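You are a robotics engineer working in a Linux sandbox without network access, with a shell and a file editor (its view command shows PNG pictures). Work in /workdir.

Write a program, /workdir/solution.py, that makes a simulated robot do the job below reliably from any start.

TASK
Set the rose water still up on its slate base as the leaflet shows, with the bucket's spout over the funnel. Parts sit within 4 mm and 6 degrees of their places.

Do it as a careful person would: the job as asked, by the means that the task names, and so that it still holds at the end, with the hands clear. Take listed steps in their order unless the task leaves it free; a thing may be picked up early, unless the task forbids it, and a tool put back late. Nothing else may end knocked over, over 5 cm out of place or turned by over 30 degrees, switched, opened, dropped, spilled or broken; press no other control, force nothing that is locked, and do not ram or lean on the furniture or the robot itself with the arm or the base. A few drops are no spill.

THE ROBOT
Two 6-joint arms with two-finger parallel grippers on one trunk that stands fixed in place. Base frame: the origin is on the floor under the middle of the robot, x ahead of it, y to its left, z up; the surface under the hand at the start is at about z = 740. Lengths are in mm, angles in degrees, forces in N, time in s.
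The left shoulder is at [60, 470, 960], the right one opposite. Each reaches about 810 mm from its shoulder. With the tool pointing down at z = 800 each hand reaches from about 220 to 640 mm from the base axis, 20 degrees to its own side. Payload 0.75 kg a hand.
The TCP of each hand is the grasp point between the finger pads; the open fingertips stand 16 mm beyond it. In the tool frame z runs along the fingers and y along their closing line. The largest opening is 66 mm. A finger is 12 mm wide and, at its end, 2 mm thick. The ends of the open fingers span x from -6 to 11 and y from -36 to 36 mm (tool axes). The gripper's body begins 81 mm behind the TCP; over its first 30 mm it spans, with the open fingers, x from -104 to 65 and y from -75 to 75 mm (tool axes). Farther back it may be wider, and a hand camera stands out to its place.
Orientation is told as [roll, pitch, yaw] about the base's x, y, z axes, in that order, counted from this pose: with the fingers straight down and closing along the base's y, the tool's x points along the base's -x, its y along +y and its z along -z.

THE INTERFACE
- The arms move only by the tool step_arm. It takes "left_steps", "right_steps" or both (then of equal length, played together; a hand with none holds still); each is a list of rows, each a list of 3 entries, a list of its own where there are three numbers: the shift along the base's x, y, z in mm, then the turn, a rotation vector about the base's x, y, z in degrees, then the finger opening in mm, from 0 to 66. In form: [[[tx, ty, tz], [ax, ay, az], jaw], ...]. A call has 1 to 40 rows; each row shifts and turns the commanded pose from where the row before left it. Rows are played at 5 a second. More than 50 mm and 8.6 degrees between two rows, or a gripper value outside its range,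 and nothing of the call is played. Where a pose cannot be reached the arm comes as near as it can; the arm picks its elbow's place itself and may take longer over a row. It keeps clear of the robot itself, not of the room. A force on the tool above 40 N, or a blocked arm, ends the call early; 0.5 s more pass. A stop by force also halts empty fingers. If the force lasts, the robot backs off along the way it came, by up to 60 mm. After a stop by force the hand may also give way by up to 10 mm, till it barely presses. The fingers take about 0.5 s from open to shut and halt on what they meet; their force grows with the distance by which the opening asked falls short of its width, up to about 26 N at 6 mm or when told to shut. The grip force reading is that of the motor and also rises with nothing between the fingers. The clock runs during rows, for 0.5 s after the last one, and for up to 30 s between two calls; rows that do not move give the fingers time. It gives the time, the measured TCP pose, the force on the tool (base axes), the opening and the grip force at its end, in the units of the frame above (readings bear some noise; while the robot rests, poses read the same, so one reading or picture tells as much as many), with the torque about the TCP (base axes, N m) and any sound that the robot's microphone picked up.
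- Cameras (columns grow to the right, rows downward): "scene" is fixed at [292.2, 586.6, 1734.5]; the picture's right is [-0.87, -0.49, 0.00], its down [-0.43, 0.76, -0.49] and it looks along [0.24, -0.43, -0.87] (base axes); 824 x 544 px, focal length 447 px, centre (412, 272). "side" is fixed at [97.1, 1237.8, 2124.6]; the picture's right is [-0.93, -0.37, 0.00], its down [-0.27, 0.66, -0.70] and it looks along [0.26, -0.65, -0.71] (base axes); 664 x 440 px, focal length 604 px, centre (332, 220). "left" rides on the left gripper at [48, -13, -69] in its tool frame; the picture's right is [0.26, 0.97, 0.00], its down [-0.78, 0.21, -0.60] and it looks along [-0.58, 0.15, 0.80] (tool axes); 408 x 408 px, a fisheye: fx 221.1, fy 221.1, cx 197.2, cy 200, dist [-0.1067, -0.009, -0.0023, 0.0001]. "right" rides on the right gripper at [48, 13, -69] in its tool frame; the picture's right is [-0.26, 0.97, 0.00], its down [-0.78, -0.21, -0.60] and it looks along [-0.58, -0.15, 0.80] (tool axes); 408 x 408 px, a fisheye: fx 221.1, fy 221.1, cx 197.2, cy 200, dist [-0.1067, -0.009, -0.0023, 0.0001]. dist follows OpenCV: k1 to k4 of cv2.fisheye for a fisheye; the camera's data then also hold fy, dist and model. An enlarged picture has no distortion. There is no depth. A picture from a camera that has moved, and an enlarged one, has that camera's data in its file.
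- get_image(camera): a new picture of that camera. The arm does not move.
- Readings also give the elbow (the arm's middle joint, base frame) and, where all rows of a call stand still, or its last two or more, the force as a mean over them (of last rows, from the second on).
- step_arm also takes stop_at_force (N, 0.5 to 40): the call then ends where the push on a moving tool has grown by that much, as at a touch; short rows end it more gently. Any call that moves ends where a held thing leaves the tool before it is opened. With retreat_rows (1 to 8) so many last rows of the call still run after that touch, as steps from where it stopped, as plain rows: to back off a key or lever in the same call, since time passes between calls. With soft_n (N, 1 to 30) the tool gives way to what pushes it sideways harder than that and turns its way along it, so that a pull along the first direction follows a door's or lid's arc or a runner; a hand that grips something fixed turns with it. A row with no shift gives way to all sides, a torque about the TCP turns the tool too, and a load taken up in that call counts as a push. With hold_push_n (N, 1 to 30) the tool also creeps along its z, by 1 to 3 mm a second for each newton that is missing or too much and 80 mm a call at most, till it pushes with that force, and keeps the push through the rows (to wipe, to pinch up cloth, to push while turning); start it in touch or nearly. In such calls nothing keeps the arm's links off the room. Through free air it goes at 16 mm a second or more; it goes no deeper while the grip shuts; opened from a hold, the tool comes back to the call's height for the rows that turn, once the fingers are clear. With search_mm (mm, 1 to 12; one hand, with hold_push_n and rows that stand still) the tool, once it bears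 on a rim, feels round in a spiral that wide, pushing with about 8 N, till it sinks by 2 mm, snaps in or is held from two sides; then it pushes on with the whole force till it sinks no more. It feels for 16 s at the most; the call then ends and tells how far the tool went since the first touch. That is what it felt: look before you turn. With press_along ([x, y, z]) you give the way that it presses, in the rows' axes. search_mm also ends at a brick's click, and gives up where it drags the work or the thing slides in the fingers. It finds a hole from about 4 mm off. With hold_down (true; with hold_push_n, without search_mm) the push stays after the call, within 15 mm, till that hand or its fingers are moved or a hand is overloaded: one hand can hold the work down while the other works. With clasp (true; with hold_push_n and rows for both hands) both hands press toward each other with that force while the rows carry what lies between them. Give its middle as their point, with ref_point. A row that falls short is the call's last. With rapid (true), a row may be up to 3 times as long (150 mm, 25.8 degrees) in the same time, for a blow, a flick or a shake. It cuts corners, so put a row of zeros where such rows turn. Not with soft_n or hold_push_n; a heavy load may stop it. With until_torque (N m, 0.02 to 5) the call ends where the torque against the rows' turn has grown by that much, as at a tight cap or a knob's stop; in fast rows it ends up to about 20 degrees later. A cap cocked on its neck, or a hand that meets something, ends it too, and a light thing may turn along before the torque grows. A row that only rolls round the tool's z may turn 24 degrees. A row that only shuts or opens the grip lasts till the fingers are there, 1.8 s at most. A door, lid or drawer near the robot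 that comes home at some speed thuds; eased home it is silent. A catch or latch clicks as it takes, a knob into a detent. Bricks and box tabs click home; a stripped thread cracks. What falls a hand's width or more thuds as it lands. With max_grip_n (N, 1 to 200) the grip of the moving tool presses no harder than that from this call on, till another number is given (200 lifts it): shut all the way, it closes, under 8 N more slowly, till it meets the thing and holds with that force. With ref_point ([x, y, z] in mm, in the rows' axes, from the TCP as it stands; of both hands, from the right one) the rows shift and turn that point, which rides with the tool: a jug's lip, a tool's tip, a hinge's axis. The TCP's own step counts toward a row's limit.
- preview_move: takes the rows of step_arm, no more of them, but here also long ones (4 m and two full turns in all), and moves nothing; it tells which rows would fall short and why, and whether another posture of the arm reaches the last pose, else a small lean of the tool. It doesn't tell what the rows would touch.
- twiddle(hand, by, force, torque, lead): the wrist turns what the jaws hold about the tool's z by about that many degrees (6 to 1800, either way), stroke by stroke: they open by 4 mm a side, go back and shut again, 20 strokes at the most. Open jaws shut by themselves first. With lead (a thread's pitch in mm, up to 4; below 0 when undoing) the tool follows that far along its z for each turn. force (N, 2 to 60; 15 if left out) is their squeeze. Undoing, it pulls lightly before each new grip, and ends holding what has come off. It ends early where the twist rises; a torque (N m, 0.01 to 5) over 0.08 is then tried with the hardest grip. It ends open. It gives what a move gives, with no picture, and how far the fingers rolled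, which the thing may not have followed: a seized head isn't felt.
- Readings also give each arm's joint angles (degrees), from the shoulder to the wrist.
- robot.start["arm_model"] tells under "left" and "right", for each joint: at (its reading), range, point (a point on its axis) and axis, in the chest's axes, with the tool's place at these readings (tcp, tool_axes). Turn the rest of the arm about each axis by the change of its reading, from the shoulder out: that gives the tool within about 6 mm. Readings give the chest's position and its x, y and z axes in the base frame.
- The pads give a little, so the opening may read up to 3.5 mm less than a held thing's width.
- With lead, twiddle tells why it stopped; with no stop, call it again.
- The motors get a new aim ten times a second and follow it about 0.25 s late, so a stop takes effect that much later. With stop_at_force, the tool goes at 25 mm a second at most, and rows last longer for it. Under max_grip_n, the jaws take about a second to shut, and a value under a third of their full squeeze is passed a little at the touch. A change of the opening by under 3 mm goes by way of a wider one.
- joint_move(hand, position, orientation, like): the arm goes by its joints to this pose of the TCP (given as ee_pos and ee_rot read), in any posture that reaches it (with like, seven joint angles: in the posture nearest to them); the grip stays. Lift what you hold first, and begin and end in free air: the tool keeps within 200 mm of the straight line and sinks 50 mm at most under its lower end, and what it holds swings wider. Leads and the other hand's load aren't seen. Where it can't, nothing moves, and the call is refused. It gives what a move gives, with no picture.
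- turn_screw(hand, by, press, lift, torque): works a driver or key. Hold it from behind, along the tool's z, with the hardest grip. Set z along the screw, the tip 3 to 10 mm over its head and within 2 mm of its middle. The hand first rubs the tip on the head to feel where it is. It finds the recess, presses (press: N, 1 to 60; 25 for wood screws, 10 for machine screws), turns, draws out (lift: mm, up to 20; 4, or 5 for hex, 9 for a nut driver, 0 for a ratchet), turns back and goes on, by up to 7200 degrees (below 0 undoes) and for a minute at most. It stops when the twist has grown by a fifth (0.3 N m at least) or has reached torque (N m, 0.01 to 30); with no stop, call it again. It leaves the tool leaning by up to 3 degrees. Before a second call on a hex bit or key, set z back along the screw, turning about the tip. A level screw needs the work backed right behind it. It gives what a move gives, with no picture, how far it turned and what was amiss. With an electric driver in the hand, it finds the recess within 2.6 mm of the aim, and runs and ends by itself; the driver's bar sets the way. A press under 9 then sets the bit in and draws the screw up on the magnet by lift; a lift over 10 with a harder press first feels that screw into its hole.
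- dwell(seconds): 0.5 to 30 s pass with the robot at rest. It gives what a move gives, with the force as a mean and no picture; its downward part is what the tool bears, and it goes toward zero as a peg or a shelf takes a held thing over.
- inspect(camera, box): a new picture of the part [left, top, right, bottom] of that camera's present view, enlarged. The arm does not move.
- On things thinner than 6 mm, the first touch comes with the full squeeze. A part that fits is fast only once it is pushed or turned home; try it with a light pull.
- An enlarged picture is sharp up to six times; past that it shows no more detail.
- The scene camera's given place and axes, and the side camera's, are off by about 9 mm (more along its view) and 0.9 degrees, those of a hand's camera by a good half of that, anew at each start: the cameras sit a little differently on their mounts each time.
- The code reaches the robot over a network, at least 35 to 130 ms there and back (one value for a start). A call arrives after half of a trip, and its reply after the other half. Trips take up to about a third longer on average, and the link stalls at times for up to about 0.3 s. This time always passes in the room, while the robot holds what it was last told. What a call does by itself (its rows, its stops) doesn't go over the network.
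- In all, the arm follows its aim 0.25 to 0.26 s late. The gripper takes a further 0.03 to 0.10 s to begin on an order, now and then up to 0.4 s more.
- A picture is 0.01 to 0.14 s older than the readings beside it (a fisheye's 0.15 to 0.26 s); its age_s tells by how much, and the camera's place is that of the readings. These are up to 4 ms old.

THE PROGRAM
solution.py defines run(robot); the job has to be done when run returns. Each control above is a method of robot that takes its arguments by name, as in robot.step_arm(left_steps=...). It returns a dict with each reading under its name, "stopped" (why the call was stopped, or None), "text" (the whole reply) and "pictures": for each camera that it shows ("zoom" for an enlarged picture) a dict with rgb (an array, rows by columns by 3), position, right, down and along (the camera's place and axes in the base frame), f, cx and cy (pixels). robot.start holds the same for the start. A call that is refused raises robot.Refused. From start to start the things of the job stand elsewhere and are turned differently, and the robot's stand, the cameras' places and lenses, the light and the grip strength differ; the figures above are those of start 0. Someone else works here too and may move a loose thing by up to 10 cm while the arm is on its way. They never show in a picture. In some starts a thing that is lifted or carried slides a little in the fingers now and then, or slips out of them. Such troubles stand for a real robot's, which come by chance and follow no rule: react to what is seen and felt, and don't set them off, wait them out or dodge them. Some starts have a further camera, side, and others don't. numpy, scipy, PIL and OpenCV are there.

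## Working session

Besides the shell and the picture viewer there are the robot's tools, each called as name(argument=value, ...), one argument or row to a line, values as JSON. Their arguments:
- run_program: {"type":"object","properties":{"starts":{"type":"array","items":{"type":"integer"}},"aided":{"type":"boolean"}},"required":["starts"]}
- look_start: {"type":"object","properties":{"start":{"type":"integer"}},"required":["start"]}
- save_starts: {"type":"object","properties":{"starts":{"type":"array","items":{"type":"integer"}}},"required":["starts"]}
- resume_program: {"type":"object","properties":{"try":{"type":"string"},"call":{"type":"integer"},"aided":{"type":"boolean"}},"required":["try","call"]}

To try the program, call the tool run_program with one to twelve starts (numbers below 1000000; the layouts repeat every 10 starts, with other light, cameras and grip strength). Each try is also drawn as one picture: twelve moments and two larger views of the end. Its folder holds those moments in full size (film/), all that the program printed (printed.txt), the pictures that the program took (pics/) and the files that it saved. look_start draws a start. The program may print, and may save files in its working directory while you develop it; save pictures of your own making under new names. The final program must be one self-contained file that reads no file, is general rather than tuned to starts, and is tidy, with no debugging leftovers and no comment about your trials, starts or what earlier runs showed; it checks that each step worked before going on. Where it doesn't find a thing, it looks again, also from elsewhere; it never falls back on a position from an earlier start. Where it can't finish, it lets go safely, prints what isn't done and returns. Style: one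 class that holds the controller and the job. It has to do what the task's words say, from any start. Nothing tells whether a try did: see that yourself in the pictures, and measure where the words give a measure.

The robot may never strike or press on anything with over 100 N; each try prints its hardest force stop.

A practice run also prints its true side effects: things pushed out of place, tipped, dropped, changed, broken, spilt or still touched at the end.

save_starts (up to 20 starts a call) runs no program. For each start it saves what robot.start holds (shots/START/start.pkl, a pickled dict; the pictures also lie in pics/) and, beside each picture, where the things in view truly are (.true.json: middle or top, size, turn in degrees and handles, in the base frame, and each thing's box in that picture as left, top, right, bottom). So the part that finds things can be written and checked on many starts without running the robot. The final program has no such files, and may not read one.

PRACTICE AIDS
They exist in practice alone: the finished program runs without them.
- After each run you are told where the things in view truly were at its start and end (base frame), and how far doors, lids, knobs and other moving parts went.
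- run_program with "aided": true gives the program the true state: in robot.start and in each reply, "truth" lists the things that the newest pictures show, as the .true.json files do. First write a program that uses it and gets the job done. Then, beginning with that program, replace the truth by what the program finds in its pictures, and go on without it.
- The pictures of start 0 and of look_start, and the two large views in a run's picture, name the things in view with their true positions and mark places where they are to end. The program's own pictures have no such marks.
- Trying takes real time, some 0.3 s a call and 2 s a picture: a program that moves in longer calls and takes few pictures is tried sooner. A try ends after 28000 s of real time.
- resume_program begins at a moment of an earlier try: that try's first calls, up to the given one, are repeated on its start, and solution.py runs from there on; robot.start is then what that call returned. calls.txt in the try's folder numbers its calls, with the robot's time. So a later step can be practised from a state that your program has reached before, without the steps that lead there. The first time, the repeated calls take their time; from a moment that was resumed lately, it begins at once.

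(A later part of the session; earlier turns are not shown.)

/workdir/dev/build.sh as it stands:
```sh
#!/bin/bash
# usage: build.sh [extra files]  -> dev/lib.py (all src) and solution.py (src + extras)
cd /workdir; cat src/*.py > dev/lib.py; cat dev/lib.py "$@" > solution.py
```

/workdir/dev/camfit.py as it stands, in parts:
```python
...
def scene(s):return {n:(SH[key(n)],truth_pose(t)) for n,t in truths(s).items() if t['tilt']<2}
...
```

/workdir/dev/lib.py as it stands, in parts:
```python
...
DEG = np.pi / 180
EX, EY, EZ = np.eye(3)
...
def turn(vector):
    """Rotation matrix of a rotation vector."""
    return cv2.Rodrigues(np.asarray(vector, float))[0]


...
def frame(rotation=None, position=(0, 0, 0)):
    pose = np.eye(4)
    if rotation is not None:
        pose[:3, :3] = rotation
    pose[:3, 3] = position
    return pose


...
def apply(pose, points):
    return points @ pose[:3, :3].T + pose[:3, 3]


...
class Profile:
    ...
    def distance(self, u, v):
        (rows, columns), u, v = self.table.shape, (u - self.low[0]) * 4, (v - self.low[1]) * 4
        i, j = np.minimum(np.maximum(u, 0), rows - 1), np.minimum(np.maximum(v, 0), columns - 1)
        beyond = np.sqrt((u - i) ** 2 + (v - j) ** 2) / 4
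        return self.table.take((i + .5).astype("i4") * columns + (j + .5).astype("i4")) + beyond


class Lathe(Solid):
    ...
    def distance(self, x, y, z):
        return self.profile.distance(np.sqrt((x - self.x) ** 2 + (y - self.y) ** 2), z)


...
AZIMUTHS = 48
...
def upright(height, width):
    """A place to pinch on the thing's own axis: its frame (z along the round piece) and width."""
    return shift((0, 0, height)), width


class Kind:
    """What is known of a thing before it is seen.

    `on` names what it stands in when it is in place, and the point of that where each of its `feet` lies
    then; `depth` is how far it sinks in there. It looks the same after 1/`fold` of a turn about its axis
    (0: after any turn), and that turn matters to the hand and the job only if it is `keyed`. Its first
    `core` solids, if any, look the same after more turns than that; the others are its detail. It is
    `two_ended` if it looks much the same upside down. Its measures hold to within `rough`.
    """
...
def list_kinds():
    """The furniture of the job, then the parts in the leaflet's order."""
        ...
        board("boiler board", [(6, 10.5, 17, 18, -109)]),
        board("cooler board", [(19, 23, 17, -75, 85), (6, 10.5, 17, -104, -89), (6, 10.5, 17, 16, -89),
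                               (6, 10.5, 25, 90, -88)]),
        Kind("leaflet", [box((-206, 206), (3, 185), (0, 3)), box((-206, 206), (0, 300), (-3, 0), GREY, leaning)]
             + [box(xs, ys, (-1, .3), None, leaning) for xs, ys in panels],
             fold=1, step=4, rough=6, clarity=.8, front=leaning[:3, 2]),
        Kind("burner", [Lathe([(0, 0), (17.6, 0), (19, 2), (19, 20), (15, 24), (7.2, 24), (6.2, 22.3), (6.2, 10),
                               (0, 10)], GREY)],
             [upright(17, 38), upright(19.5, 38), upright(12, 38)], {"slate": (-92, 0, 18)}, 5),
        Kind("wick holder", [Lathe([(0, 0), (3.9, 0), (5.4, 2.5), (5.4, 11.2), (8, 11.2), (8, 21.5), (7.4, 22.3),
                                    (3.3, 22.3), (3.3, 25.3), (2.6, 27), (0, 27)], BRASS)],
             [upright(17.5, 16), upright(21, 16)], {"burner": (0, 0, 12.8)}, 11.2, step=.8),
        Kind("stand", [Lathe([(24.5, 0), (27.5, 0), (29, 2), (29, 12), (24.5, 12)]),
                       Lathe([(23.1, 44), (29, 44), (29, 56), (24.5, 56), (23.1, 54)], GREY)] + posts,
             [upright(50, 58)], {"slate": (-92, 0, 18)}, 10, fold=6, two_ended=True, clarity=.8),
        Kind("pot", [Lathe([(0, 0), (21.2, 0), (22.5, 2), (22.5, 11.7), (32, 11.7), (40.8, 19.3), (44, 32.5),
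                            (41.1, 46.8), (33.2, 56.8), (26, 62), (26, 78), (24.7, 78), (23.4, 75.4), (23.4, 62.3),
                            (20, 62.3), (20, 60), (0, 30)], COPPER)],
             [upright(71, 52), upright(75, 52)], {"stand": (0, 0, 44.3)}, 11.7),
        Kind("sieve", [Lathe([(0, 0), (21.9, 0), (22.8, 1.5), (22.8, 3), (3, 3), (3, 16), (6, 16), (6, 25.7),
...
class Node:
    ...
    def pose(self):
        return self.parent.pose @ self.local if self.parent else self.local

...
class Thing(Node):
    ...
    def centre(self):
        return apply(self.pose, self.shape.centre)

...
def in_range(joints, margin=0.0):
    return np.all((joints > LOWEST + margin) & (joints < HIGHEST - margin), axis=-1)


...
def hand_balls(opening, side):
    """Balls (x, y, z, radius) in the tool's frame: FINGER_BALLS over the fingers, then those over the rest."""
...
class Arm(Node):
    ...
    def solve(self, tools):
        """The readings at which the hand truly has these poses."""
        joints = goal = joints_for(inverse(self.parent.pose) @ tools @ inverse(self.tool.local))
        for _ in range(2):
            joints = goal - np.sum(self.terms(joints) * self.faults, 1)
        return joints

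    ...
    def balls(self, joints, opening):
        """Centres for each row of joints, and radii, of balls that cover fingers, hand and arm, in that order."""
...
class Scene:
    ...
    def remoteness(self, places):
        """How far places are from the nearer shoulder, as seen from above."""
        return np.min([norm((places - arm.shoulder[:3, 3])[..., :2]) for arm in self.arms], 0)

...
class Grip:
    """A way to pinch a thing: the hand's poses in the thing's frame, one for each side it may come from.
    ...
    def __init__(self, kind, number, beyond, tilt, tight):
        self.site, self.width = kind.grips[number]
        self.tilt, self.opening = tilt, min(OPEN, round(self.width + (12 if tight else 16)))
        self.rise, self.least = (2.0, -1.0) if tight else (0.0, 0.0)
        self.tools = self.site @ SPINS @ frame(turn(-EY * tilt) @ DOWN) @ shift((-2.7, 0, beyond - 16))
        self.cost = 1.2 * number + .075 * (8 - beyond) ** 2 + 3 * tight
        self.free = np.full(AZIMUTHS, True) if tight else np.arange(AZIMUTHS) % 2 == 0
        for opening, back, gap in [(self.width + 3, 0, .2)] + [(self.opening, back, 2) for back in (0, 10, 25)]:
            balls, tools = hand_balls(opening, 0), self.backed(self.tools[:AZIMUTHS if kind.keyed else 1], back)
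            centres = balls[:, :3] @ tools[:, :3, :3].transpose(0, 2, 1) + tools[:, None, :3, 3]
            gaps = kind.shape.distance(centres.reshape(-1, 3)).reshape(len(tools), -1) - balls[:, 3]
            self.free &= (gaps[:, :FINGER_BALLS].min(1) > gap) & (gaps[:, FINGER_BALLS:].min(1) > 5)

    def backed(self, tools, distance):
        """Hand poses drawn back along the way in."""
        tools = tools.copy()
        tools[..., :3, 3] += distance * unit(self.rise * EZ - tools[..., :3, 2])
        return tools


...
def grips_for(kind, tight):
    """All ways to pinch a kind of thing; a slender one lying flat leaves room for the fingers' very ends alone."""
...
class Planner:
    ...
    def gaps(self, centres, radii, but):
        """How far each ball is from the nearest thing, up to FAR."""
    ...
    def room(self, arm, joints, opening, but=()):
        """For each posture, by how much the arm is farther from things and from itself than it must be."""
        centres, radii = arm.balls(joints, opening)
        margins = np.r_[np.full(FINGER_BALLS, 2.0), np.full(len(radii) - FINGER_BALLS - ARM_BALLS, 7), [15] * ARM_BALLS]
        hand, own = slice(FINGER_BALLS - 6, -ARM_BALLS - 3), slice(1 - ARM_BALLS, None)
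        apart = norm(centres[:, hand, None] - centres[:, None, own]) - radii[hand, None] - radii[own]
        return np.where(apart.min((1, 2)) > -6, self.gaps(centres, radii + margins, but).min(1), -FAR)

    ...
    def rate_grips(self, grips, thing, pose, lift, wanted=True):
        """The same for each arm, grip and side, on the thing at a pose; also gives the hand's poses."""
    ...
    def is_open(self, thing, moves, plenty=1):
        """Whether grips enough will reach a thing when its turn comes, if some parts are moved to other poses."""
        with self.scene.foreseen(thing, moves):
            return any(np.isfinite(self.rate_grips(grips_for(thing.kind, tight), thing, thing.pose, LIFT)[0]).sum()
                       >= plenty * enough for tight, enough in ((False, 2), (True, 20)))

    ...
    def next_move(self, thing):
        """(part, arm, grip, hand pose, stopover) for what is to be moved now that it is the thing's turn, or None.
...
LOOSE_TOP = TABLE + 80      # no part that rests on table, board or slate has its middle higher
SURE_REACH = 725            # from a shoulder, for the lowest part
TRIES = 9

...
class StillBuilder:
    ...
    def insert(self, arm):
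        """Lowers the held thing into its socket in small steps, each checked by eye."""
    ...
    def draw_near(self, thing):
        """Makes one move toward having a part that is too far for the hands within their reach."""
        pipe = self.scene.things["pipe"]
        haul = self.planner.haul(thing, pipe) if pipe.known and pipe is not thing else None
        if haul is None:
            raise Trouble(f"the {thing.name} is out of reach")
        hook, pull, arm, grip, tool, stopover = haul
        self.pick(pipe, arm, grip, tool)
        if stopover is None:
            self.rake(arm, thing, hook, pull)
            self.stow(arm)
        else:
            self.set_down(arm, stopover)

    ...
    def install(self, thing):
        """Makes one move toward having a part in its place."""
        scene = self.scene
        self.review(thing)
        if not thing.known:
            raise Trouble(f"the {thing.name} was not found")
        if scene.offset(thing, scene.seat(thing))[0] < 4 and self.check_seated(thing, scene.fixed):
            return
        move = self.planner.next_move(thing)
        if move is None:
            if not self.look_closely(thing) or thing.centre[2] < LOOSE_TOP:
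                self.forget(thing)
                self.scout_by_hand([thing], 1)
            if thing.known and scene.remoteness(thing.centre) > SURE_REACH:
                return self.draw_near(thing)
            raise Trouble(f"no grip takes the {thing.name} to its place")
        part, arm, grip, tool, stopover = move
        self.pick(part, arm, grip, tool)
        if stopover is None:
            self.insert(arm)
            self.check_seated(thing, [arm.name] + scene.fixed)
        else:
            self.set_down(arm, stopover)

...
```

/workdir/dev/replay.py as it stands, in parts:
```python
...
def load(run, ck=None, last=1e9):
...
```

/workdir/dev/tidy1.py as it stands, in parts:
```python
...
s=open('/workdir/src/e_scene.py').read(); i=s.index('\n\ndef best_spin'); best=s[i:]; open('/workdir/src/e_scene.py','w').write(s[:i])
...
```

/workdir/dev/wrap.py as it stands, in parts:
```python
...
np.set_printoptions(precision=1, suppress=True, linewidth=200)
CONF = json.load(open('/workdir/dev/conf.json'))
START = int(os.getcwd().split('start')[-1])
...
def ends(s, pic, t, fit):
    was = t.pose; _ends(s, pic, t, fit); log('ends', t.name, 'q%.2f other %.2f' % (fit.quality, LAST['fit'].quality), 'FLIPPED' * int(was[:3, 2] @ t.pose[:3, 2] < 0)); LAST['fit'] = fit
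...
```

View /workdir/view/a.png

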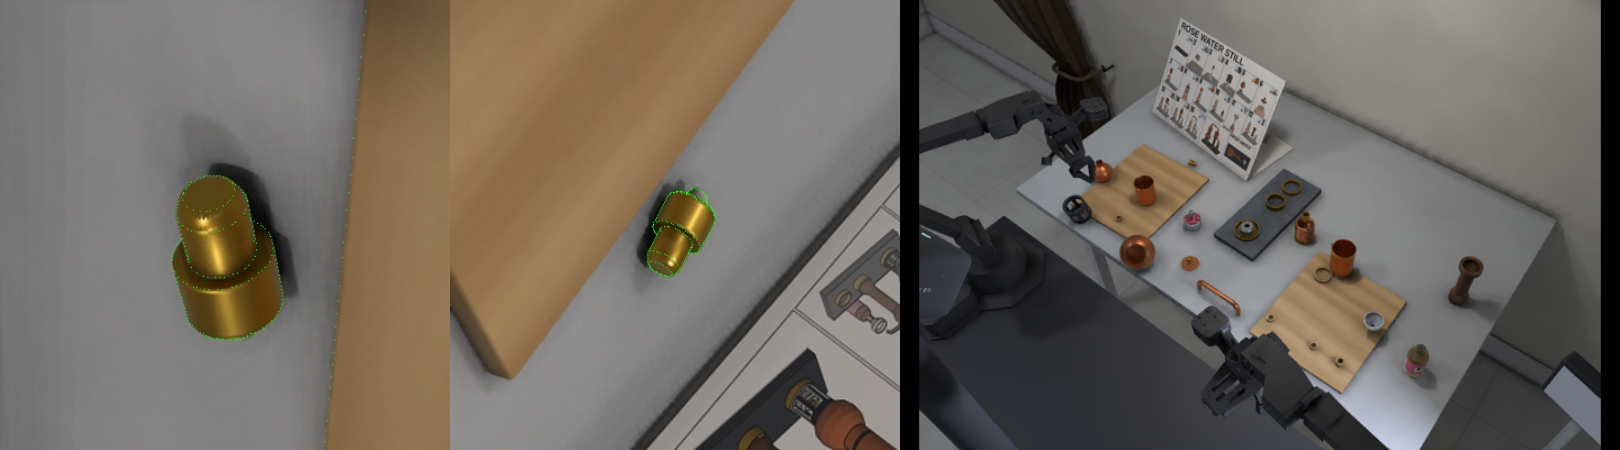

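```bash
cd /workdir; for r in runs/0[12]*; do n=$(grep -c 'no grip' $r/printed.txt); [ "$n" != 0 ] && echo -n "$(basename $r | sed 's/_start/:/') $n $(grep -m1 'no grip' $r/printed.txt | cut -d' ' -f5) $(grep -c 'is set up' $r/printed.txt); "; done; echo; cat > /tmp/e7.py <<'E'
import sys; sys.path.insert(0,'/workdir/dev'); from ed import *
sub('b','''class Kind:''','''def end_to_end(length):
    """The two ways to pinch a short thing by its ends."""
    return [(frame(turn(EX * angle * DEG), EZ * length / 2), length) for angle in (90, -90)]


class Kind:''')
sub('b','''[upright(17.5, 16), upright(21, 16)], {"burner"''','''[upright(17.5, 16), upright(21, 16), *end_to_end(27)], {"burner"''')
sub('b','''upright(12, 38)], {"slate"''','''upright(12, 38), *end_to_end(24)], {"slate"''')
sub('f','''        self.cost = 1.2 * number + .075 * (8 - beyond) ** 2 + 3 * tight
        self.free = np.full(AZIMUTHS, True) if tight else np.arange(AZIMUTHS) % 2 == 0
''','''        by_ends = abs(self.site[2, 1]) > .5
        self.cost = 1.2 * number + .075 * (8 - beyond) ** 2 + 3 * tight + 3 * by_ends
        self.free = np.arange(AZIMUTHS) % (AZIMUTHS if by_ends else 1 if tight else 2) == 0
        self.free &= tight or not by_ends
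''')
sub('g','''            if thing.known and scene.remoteness(thing.centre) > SURE_REACH:''','''            if thing.known and thing.centre[2] < LOOSE_TOP and not self.planner.is_open(thing, {}, .05):''')
sub('g','''SURE_REACH = 725            # from a shoulder, for the lowest part
''','')
sub('g','a part that is too far for the hands within their reach','a part that the fingers cannot get at within their reach')
E
python /tmp/e7.py; dev/build.sh dev/wrap.py; awk 'length>120' dev/lib.py; cd dev; export OMP_NUM_THREADS=1 OPENBLAS_NUM_THREADS=1; python - <<'E'
from replay import *
import time
for ck in ('wick','wick3'):
    m,b,r=load('031_start188',ck); s=b.scene; t=s.things['wick holder']; t0=time.time()
    r=b.planner.next_move(t); print(time.time()-t0, r and (r[0].name,r[1].name,r[2].width,np.degrees(r[2].tilt),r[2].cost,r[3][:3,2],r[4]))
E
```

```text
011:39 4 for 0; 017:80 5 dome 1; 019:94 9 burner 0; 020:97 8 funnel 0; 023:125 8 sieve 0; 023:131 8 sieve 0; 025:144 8 burner 0; 027:174 8 burner 0; 
3.4160940647125244 None
3.5789408683776855 None
```

```bash
cd /workdir/dev; export OMP_NUM_THREADS=1 OPENBLAS_NUM_THREADS=1; python - <<'E'
from replay import *
m,b,r=load('031_start188','wick'); s=b.scene; t=s.things['wick holder']; pl=b.planner; arm=s.arms[0]
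G=[g for g in m.grips_for(t.kind,True) if g.width==27]; print(len(G), t.pose[:3,2], t.centre)
sc,tools=pl.rate_grips(G,t,t.pose,m.LIFT); print(np.isfinite(sc).sum())
for g,T in zip(G,tools[:,0]):
    q=arm.solve(T[None])
    if m.in_range(q)[0] and T[2,2]<-.3:
        c,rad=arm.balls(q,g.opening); gp=pl.gaps(c,rad,[t])[0]
        print('%.0f cost %.1f'%(np.degrees(g.tilt),g.cost),T[:3,2],(q[0]/m.DEG).round(),pl.room(arm,q,g.opening,[t]),gp[:54].min().round(1),gp[:54].argmin(),gp[54:].min().round(1))
E
```

```text
0 [-0.2  1.  -0. ] [659.6 416.6 748. ]Traceback (most recent call last):
  File "<stdin>", line 4, in <module>
  File "/workdir/solution.py", line 1502, in rate_grips
    tools, scores = pose @ np.array([grip.tools for grip in grips]), np.full((2, len(grips), AZIMUTHS), -np.inf)
                    ~~~~~^~~~~~~~~~~~~~~~~~~~~~~~~~~~~~~~~~~~~~~~~~
ValueError: matmul: Input operand 1 has a mismatch in its core dimension 0, with gufunc signature (n?,k),(k,m?)->(n?,m?) (size 0 is different from 4)
```

```bash
cd /workdir; grep -n "end_to_end\|by_ends" src/* dev/lib.py | cut -c1-150; cat dev/ed.py; cd dev; export OMP_NUM_THREADS=1 OPENBLAS_NUM_THREADS=1; python - <<'E'
from lib import *
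k=list_kinds()[5]; print(k.name,len(k.grips))
g=Grip(k,2,4,0.3,True); print(g.free[:3]); 
for op,back in ((30,0),(39,0),(39,10),(39,25)):
    B=hand_balls(op,0); T=g.backed(g.tools[:1],back)[0]; d=k.shape.distance(apply(T,B[:,:3]))-B[:,3]; print(d[:54].min(),d[54:].min())
E
```

```text
src/b_things.py:22:def end_to_end(length):
src/b_things.py:97:             [upright(17, 38), upright(19.5, 38), upright(12, 38), *end_to_end(24)], {"slate": (-92, 0, 18)}, 5),
src/b_things.py:100:             [upright(17.5, 16), upright(21, 16), *end_to_end(27)], {"burner": (0, 0, 12.8)}, 11.2, step=.8),
src/f_plan.py:24:        by_ends = abs(self.site[2, 1]) > .5
src/f_plan.py:25:        self.cost = 1.2 * number + .075 * (8 - beyond) ** 2 + 3 * tight + 3 * by_ends
src/f_plan.py:26:        self.free = np.arange(AZIMUTHS) % (AZIMUTHS if by_ends else 1 if tight else 2) == 0
src/f_plan.py:27:        self.free &= tight or not by_ends
dev/lib.py:338:def end_to_end(length):
dev/lib.py:413:             [upright(17, 38), upright(19.5, 38), upright(12, 38), *end_to_end(24)], {"slate": (-92, 0, 18)}, 5),
dev/lib.py:416:             [upright(17.5, 16), upright(21, 16), *end_to_end(27)], {"burner": (0, 0, 12.8)}, 11.2, step=.8),
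dev/lib.py:1420:        by_ends = abs(self.site[2, 1]) > .5
dev/lib.py:1421:        self.cost = 1.2 * number + .075 * (8 - beyond) ** 2 + 3 * tight + 3 * by_ends
dev/lib.py:1422:        self.free = np.arange(AZIMUTHS) % (AZIMUTHS if by_ends else 1 if tight else 2) == 0
dev/lib.py:1423:        self.free &= tight or not by_ends
def sub(f,a,b,n=1):
    f='/workdir/'+{'a':'src/a_geometry.py','b':'src/b_things.py','c':'src/c_estimate.py','d':'src/d_vision.py','e':'src/e_scene.py','f':'src/f_plan.py','g':'src/g_job.py','w':'dev/wrap.py'}[f]
    s=open(f).read(); assert s.count(a)>=1,(f,a); assert n==0 or s.count(a)==1,('many',f,a); open(f,'w').write(s.replace(a,b))
def between(f,a,z,b):
    """replace from a up to (not including) z"""
    g='/workdir/'+{'a':'src/a_geometry.py','b':'src/b_things.py','c':'src/c_estimate.py','d':'src/d_vision.py','e':'src/e_scene.py','f':'src/f_plan.py','g':'src/g_job.py','w':'dev/wrap.py'}[f]
    s=open(g).read(); assert s.count(a)==1,(f,a,s.count(a)); i=s.index(a); j=s.index(z,i+1) if z else len(s); open(g,'w').write(s[:i]+b+s[j:])
wick holder 4
[False False False]
1.55 74.19437362203459
6.05 74.19437362203459
-2.95 78.72260988422104
-0.7 85.35554391845443
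```

```bash
cd /workdir; cat dev/conf.json; wc -l src/*; sed -n 1,330p src/f_plan.py
```

```text
{"limit":3600,"force":{"4":["burner"],"0":["dome","dome"],"8":["wick holder"],"5":["funnel","stand"]}}
   316 src/a_geometry.py
   145 src/b_things.py
   292 src/c_estimate.py
   228 src/d_vision.py
   415 src/e_scene.py
   355 src/f_plan.py
   586 src/g_job.py
  2337 total


# -------------------------------------------------------------------- planning

FAR = 30.0                                          # gaps wider than this count as free air
LIFT, BACK, HOVER = 32.0, 45.0, 25.0                # straight ways: off the table, along the fingers, over a socket
STRIDE = np.array([500, 500, 400, 120, 200, 80])    # what a radian of each joint counts as in a way's length
PLATFORM_EDGE, PLATFORM_TOP, ROOM_SIDE = 200, 850, 780
LAMP_SIDE = 440                                     # free width from the cooler board's middle toward the floor lamp


class Grip:
    """A way to pinch a thing: the hand's poses in the thing's frame, one for each side it may come from.

    The fingertips go `beyond` the site and lean by `tilt` from its axis. A `tight` grip is for
    cramped or far places: it opens less, comes in more from above and makes do with less room.
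    """

    def __init__(self, kind, number, beyond, tilt, tight):
        self.site, self.width = kind.grips[number]
        self.tilt, self.opening = tilt, min(OPEN, round(self.width + (12 if tight else 16)))
        self.rise, self.least = (2.0, -1.0) if tight else (0.0, 0.0)
        self.tools = self.site @ SPINS @ frame(turn(-EY * tilt) @ DOWN) @ shift((-2.7, 0, beyond - 16))
        by_ends = abs(self.site[2, 1]) > .5
        self.cost = 1.2 * number + .075 * (8 - beyond) ** 2 + 3 * tight + 3 * by_ends
        self.free = np.arange(AZIMUTHS) % (AZIMUTHS if by_ends else 1 if tight else 2) == 0
        self.free &= tight or not by_ends
        for opening, back, gap in [(self.width + 3, 0, .2)] + [(self.opening, back, 2) for back in (0, 10, 25)]:
            balls, tools = hand_balls(opening, 0), self.backed(self.tools[:AZIMUTHS if kind.keyed else 1], back)
            centres = balls[:, :3] @ tools[:, :3, :3].transpose(0, 2, 1) + tools[:, None, :3, 3]
            gaps = kind.shape.distance(centres.reshape(-1, 3)).reshape(len(tools), -1) - balls[:, 3]
            self.free &= (gaps[:, :FINGER_BALLS].min(1) > gap) & (gaps[:, FINGER_BALLS:].min(1) > 5)

    def backed(self, tools, distance):
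        """Hand poses drawn back along the way in."""
        tools = tools.copy()
        tools[..., :3, 3] += distance * unit(self.rise * EZ - tools[..., :3, 2])
        return tools


@lru_cache(None)
def grips_for(kind, tight):
    """All ways to pinch a kind of thing; a slender one lying flat leaves room for the fingers' very ends alone."""
    grips = []
    for tilt in np.array(range(-135, 136, 5) if tight else range(-180, 180, 15)) * DEG:
        depths = [8, 4] + [max(2.5 - 5 * abs(np.cos(tilt)), 0)] * int(kind.slender and abs(np.cos(tilt)) < .8)
        grips += [Grip(kind, number, beyond, tilt, tight) for number in range(len(kind.grips)) for beyond in depths]
    return [grip for grip in grips if grip.free.any()]


class Planner:
    """Chooses grips, places and ways that keep clear of all that the scene holds."""

    def __init__(self, scene):
        self.scene, self.floor = scene, TABLE + 180
        self.chance, self.eyes, self.open = np.random.default_rng(0), [], set()

    def gaps(self, centres, radii, but):
        """How far each ball is from the nearest thing, up to FAR."""
        x, y, z = centres.transpose(2, 0, 1)
        floor, board = np.where(x > PLATFORM_EDGE, self.floor, TABLE), self.scene.things["cooler board"]
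        gaps = np.min([z - floor, np.maximum(x - PLATFORM_EDGE, z - PLATFORM_TOP), ROOM_SIDE - np.abs(y)], 0)
        if board.known:
            gaps = np.minimum(gaps, np.maximum(PLATFORM_EDGE - x, y - board.centre[1] + LAMP_SIDE))
        gaps, radii = np.minimum(gaps - radii, FAR), np.broadcast_to(radii, gaps.shape)
        for thing in self.scene.known(but):
            near = np.nonzero(norm(centres - thing.centre) - radii < thing.shape.radius + FAR)
            points = apply(inverse(thing.pose), centres[near])
            close = norm(np.maximum(np.abs(points - thing.shape.centre) - thing.shape.half, 0)) - radii[near] < FAR
            if close.any():
                near, doubt = tuple(index[close] for index in near), 2 * max(0, thing.kind.rough - 1)
                gaps[near] = np.minimum(gaps[near], thing.shape.distance(points[close]) - radii[near] - doubt)
        return gaps

    def room(self, arm, joints, opening, but=()):
        """For each posture, by how much the arm is farther from things and from itself than it must be."""
        centres, radii = arm.balls(joints, opening)
        margins = np.r_[np.full(FINGER_BALLS, 2.0), np.full(len(radii) - FINGER_BALLS - ARM_BALLS, 7), [15] * ARM_BALLS]
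        hand, own = slice(FINGER_BALLS - 6, -ARM_BALLS - 3), slice(1 - ARM_BALLS, None)
        apart = norm(centres[:, hand, None] - centres[:, None, own]) - radii[hand, None] - radii[own]
        return np.where(apart.min((1, 2)) > -6, self.gaps(centres, radii + margins, but).min(1), -FAR)

    def rate(self, arm, tools, grip, thing, lift, leeway=0.0):
        """How well the hand can come to each pose, and lift the thing from it; -inf if it cannot."""
        joints, least = arm.solve(tools), grip.least - leeway
        left, scores = np.flatnonzero(in_range(joints, -leeway * DEG)), np.full(len(tools), -np.inf)
        room, spare = np.full(len(tools), 6.0), np.full(len(tools), 14.0)
        for poses, opening in ((tools, grip.opening), (grip.backed(tools, BACK), grip.opening),
                               (shift(EZ * lift) @ tools, grip.width), (tools, grip.width),
                               (grip.backed(tools, BACK / 2), grip.opening)):
            if len(left):
                postures = arm.solve(poses[left])
                spare[left] = np.minimum(spare[left], np.minimum(postures - LOWEST, HIGHEST - postures).min(1) / DEG)
                keep = (spare[left] > 3 + 3 * grip.least - leeway) & (np.abs(postures - joints[left]).max(1) < 40 * DEG)
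                left, postures = left[keep], postures[keep]
            if len(left):
                room[left] = np.minimum(room[left], self.room(arm, postures, opening, [thing]))
                left = left[room[left] > least]
        scores[left] = room[left] + .35 * spare[left] - np.abs(joints[left]) @ [0, 0, 0, 1, 0, .5]
        return scores

    def rate_grips(self, grips, thing, pose, lift, wanted=True):
        """The same for each arm, grip and side, on the thing at a pose; also gives the hand's poses."""
        if not thing.kind.keyed:
            pose = pose @ frame(turn(EZ * np.arctan2(pose[2, 1], pose[2, 0])))
        tools, scores = pose @ np.array([grip.tools for grip in grips]), np.full((2, len(grips), AZIMUTHS), -np.inf)
        for width, grip in {grip.width: grip for grip in grips}.items():
            alike = np.array([one.free & (one.width == width) for one in grips])
            for arm, own, some in zip(self.scene.arms, scores, np.broadcast_to(wanted & alike, scores.shape)):
                if some.any():
                    own[some] = self.rate(arm, tools[some], grip, thing, lift)
        weight = cross(apply(pose, thing.shape.centre) - apply(pose, np.array([one.site[:3, 3] for one in grips])), EZ)
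        return scores - .12 * np.abs(np.sum(weight[:, None] * tools[..., :3, 1], -1)), tools

    def rate_goal(self, grips, thing, goal, lift, wanted=True):
        """How well each arm, grip and side serves to put the thing at the goal, turned as it may be."""
        if thing.kind.keyed:
            return np.max([self.rate_grips(grips, thing, goal @ spin, lift, wanted)[0] for spin in thing.kind.turns], 0)
        rows = np.any(np.atleast_3d(wanted), 2, keepdims=True)
        return self.rate_grips(grips, thing, goal, lift, rows)[0].max(2, keepdims=True)

    def choose_grip(self, grips, thing, pose, ends):
        """The best (score, arm, grip, hand pose) to take the thing from a pose, given each grip's worth at the end."""
        scores, tools = self.rate_grips(grips, thing, pose, LIFT, np.isfinite(ends))
        slant = np.abs(np.array([grip.tools for grip in grips])[..., 2, 0] + .45)
        scores += ends - [[grip.cost] for grip in grips] - slant
        for tool in thing.tried:
            scores -= 3 * (np.sum(tools[..., :3, :3] * tool[:3, :3], (2, 3)) > 2.75)
        arm, row, side = best = np.unravel_index(np.argmax(scores), scores.shape)
        return (scores[best], self.scene.arms[arm], grips[row], tools[row, side]) if np.isfinite(scores[best]) else None

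    def choose_turn(self, arm, goal, lift):
        """How the goal is best turned about its axis for the thing as it now lies in the hand, or None."""
        thing = arm.held
        tools = goal @ thing.kind.turns @ inverse(thing.local)
        scores = self.rate(arm, tools, arm.grip, thing, lift, 2) - .002 * norm(STRIDE * (arm.solve(tools) - arm.joints))
        return thing.kind.turns[np.argmax(scores)] if np.isfinite(scores.max()) else None

    @staticmethod
    def attitudes(thing):
        """How a thing may be put down on its way: upright, or as it now lies, or from upside down on its side."""
        lying = [] if thing.pose[2, 2] > .9 else [thing.pose] if thing.pose[2, 2] > -.75 else thing.kind.rests(1)[:1]
        return [np.eye(3)] + [pose[:3, :3] for pose in lying]

    def free_spots(self, thing, rotation=np.eye(3)):
        """Poses for the thing in an attitude on free table or board, the roomiest first.

        The table is only trusted to go a little beyond the furniture that stands on it.
        """
        kind, places = thing.kind, grid_of(range(350, 661, 20), range(-480, 481, 20), TABLE)
        spins = SPINS[::6] if rotation[2, 2] < 1 else SPINS[:AZIMUTHS // kind.fold:6] if kind.keyed else SPINS[:1]
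        rest = frame(rotation, np.r_[-rotation[:2] @ kind.core.centre, -np.min(kind.shape.point @ rotation[2])])
        places[:, 2] = self.scene.ground(places)
        others = np.vstack([apply(other.pose, other.kind.skin)[:, :2] for other in self.scene.known([thing])])
        flats = np.vstack([apply(flat.pose, flat.kind.skin)[:, :2] for flat in self.scene.known(self.scene.parts)])
        low, high = np.minimum(flats.min(0) - 22, (350, -250)), np.maximum(flats.max(0) + 22, (750, 250))
        free = cdist(places[:, :2], others).min(1) - kind.core.half[:2].max()
        free[places[:, 2] > TABLE + BOARD] = 0
        worth = np.minimum(free, 50) - .15 * norm(places[:, :2] - [450, 0])
        for _ in range(14):
            best = np.argmax(np.where(free > 10, worth, -np.inf))
            if free[best] > 10:
                free[norm(places - places[best]) < 55] = 0
                for spot in shift(places[best]) @ spins @ rest:
                    points = apply(spot, kind.skin)
                    feet = points[points[:, 2] < points[:, 2].min() + 5, :2]
                    if cdist(points[:, :2], others).min() > 10 and np.all((feet > low) & (feet < high)):
                        yield spot

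    def stopovers(self, thing, grips, rotation):
        """Free spots that the thing can be taken to, each with the best grip for that."""
        usable = np.isfinite(self.rate_grips(grips, thing, thing.pose, LIFT)[0])
        for spot in self.free_spots(thing, rotation) if usable.any() else ():
            first = self.choose_grip(grips, thing, thing.pose, self.rate_goal(grips, thing, spot, HOVER, usable))
            if first:
                yield spot, first

    def plan(self, thing, *goals):
        """(arm, grip, hand pose, stopover): how to take the thing to the goals, or else to a stopover, or None.

        Where no stopover leads straight to the goals, it is the one that offers most grips from the thing's top.
        """
        options, found = [], []
        for tight in (False, True):
            grips = grips_for(thing.kind, tight)
            ends = [self.rate_goal(grips, thing, goal, thing.kind.depth + HOVER) for goal in goals]
            options.append((grips, np.min(ends, 0)))
            direct = self.choose_grip(grips, thing, thing.pose, options[-1][1])
            if direct:
                return *direct[1:], None
        ways, usual = [option for option in options if np.isfinite(option[1]).any()], options[0][0]
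        for rotation in self.attitudes(thing) if ways else ():
            for grips, _ in options:
                for spot, first in islice(self.stopovers(thing, grips, rotation), 16):
                    onward = self.choose_grip(ways[0][0], thing, spot, ways[0][1])
                    if onward:
                        worth = onward[0] - .3 * len(found)
                    else:
                        counts = np.isfinite(self.rate_grips(usual, thing, spot, LIFT)[0]).sum((0, 2))
                        worth = np.sqrt(counts @ [max(0, np.cos(grip.tilt)) for grip in usual])
                    found.append((bool(onward), worth + first[0], *first[1:], spot))
                    if sum(one[0] for one in found) >= 4:
                        break
                if any(one[0] for one in found):
                    return max(found, key=lambda one: one[:2])[2:]
        return max(found, key=lambda one: one[1])[2:] if found else None

    def is_open(self, thing, moves, plenty=1):
        """Whether grips enough will reach a thing when its turn comes, if some parts are moved to other poses."""
        with self.scene.foreseen(thing, moves):
            return any(np.isfinite(self.rate_grips(grips_for(thing.kind, tight), thing, thing.pose, LIFT)[0]).sum()
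                       >= plenty * enough for tight, enough in ((False, 2), (True, 20)))

    def set_aside(self, part, thing):
        """The move that takes a part to a spot where the thing, which may be that part, will be open; or None."""
        for rotation in self.attitudes(part):
            for tight in (False, True):
                for spot, first in islice(self.stopovers(part, grips_for(part.kind, tight), rotation), 8):
                    if self.is_open(thing, {part: spot}, 3 if part is thing else .5):
                        return part, *first[1:], spot
        return None

    def next_move(self, thing):
        """(part, arm, grip, hand pose, stopover) for what is to be moved now that it is the thing's turn, or None.

        That is the thing itself, unless a later part lies on it, would be walled in by the still, or is in its way.
        """
        if (top := self.scene.topmost(thing)) is not thing:
            return self.set_aside(top, top)
        later = [part for part in self.scene.parts_after(thing) if part.known and not part.seated]
        for part in [part for part in later if part not in self.open]:
            if self.is_open(part, {}):
                self.open.add(part)
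            elif move := self.set_aside(part, part):
                return move
        if plan := self.plan(thing, self.scene.seat(thing)):
            return thing, *plan
        for part in later if not self.is_open(thing, {}, .5) else ():
            if norm(part.centre - thing.centre) < 250 and self.is_open(thing, {part: shift(-1000 * EZ)}, .5):
                if move := self.set_aside(part, thing):
                    return move
        return None

    def hooks(self, thing, pipe):
        """Poses of the pipe, leaning aside, with a leg just behind a thing; each with its worth and its free pull."""
        scene, points, grips = self.scene, apply(thing.pose, thing.kind.skin), grips_for(pipe.kind, True)
        for yaw, roll in product(np.arange(-90, 91, 12) * DEG, (-50 * DEG, 50 * DEG)):
            along, across, up = (points @ turn(EZ * yaw)).T
            corner = (along.max() + 10, across.min() - 9 if roll > 0 else across.max() + 9,
                      up.min() + 8 + PIPE_ARCH * np.cos(roll))
            hook = frame(turn(EZ * yaw)) @ frame(turn(EX * roll), corner) @ shift((-PIPE_HALF, 0, -PIPE_ARCH))
            swept = np.maximum(np.vstack([points, apply(hook, pipe.kind.skin)]), (0, -ROOM_SIDE, up.min() + 6))
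            pulls = np.outer(range(0, -101, -10), hook[:3, 0])
            free = self.gaps(swept + pulls[:, None], 3.0, [thing, pipe]).min(1) > 0
            steps = np.cumprod(free)[1:].sum()
            for pull in pulls[[steps, steps * 2 // 3]]:
                gain = scene.remoteness(thing.centre) - scene.remoteness(thing.centre + pull)
                if gain > 20:
                    first = self.rate_grips(grips, pipe, hook, LIFT)[0]
                    last = self.rate_grips(grips, pipe, shift(pull) @ hook, LIFT, np.isfinite(first))[0]
                    yield np.minimum(first, last).max() + .2 * gain, hook, pull

    def haul(self, thing, pipe):
        """(hook, pull, arm, grip, hand pose, stopover): how to draw a far thing nearer with the pipe; or None."""
        hooks = sorted((one for one in self.hooks(thing, pipe) if np.isfinite(one[0])), key=lambda one: -one[0])
        plans = [(hook, pull, self.plan(pipe, hook, shift(pull) @ hook)) for _, hook, pull in hooks[:4]]
        return min(((*way, *plan) for *way, plan in plans if plan), key=lambda one: one[-1] is not None, default=None)

    def way_room(self, arm, joints, opening):
        """The room on a way: for the arm, for what it holds, and from the other arm."""
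        room, (centres, radii) = self.room(arm, joints, opening, [arm.held]), arm.balls(joints, opening)
        centres, radii = centres[:, FINGER_BALLS - 12:], radii[FINGER_BALLS - 12:]
        if arm.held:
            tools, points = arm.true_links(joints)[2], apply(arm.held.local, thin_out(arm.held.kind.skin, 16))
            load = points @ tools[:, :3, :3].transpose(0, 2, 1) + tools[:, None, :3, 3]
            room = np.minimum(room, self.gaps(load, 8.0, [arm.held]).min(1))
            centres, radii = np.concatenate([centres, load], 1), np.r_[radii, np.full(len(points), 8)]
        other = self.scene.other(arm)
        theirs, sizes = other.balls(other.joints[None], OPEN)
        apart = (cdist(centres.reshape(-1, 3), theirs[0]) - sizes).min(1).reshape(len(joints), -1) - radii
        return np.minimum(room, apart.min(1) - 25)

    def route(self, arm, goal, opening, berth, tipping):
        """Postures that lead the arm to a posture by straight joint moves, or None.

        The way keeps a berth where its ends allow, and tips what is held by no more than `tipping` beyond them.
        """
        ends = np.array([arm.joints, goal])
        tools, slack = arm.true_links(ends)[2], self.way_room(arm, ends, opening) - 1
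        whole = twist_between(*tools, tools[0, :3, 3])
        poses = [shift(EZ * lift) @ nudge(tools[0], share * whole, tools[0, :3, 3]) @ shift(-EZ * back)
                 for share in (0, .33, .67, 1) for lift, back in ((0, 50), (50, 0), (60, 60), (130, 0), (210, 0))]
        random = ends[0] + self.chance.uniform(-.1, 1.1, (60, 1)) * (ends[1] - ends[0]) \
            + self.chance.normal((0, -.35, 0, 0, .2, 0), (.2, .2, .25, .2, .3, .3), (60, 6))
        nodes = np.vstack([arm.solve(np.array(poses)), random])
        nodes = nodes[in_range(nodes)]
        nodes = np.vstack([ends, nodes[self.way_room(arm, nodes, opening) > berth]])

        def lean(joints):
            return np.arccos(np.clip(arm.true_links(joints)[2][:, 2, :3] @ arm.held.local[:3, 2], -1, 1))

        def is_free(a, b):
            joints = np.linspace(nodes[a], nodes[b], int(lengths[a, b] / 14) + 3)
            need = np.minimum(np.min(slack + .008 * berth * cdist(joints * STRIDE, ends * STRIDE), 1), berth)
            return np.all(self.way_room(arm, joints, opening) > need) and not (
                arm.held and lean(joints).max() > lean(ends).max() + tipping)

        lengths, proven = cdist(nodes * STRIDE, nodes * STRIDE) + 30, set()
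        for _ in range(300):
            before, path = dijkstra(lengths, indices=0, return_predecessors=True)[1], [1]
            while path[0] > 0:
                path.insert(0, before[path[0]])
            if path[0] < 0:
                break
            for a, b in zip(path, path[1:]):
                if (a, b) not in proven and not is_free(a, b):
                    lengths[a, b] = lengths[b, a] = 0
                    break
                proven.add((a, b))
            else:
                return nodes[path]
        return None

    def viewpoint(self, arm, points, distance, but=()):
        """A posture from which the hand's camera sees the points clearly and unlike before, or None."""
        scene, target = self.scene, points.mean(0)
        window = unit(np.array([-.3, .07 * arm.side, .95]))
        angles = self.chance.uniform((-180, 5, -100), (180, 60, 100), (600, 3)) * DEG * [1, -1, 1]
        turns = about("ZYZ", angles) @ DOWN @ swing(window, EZ)
        sights = turns @ window
```

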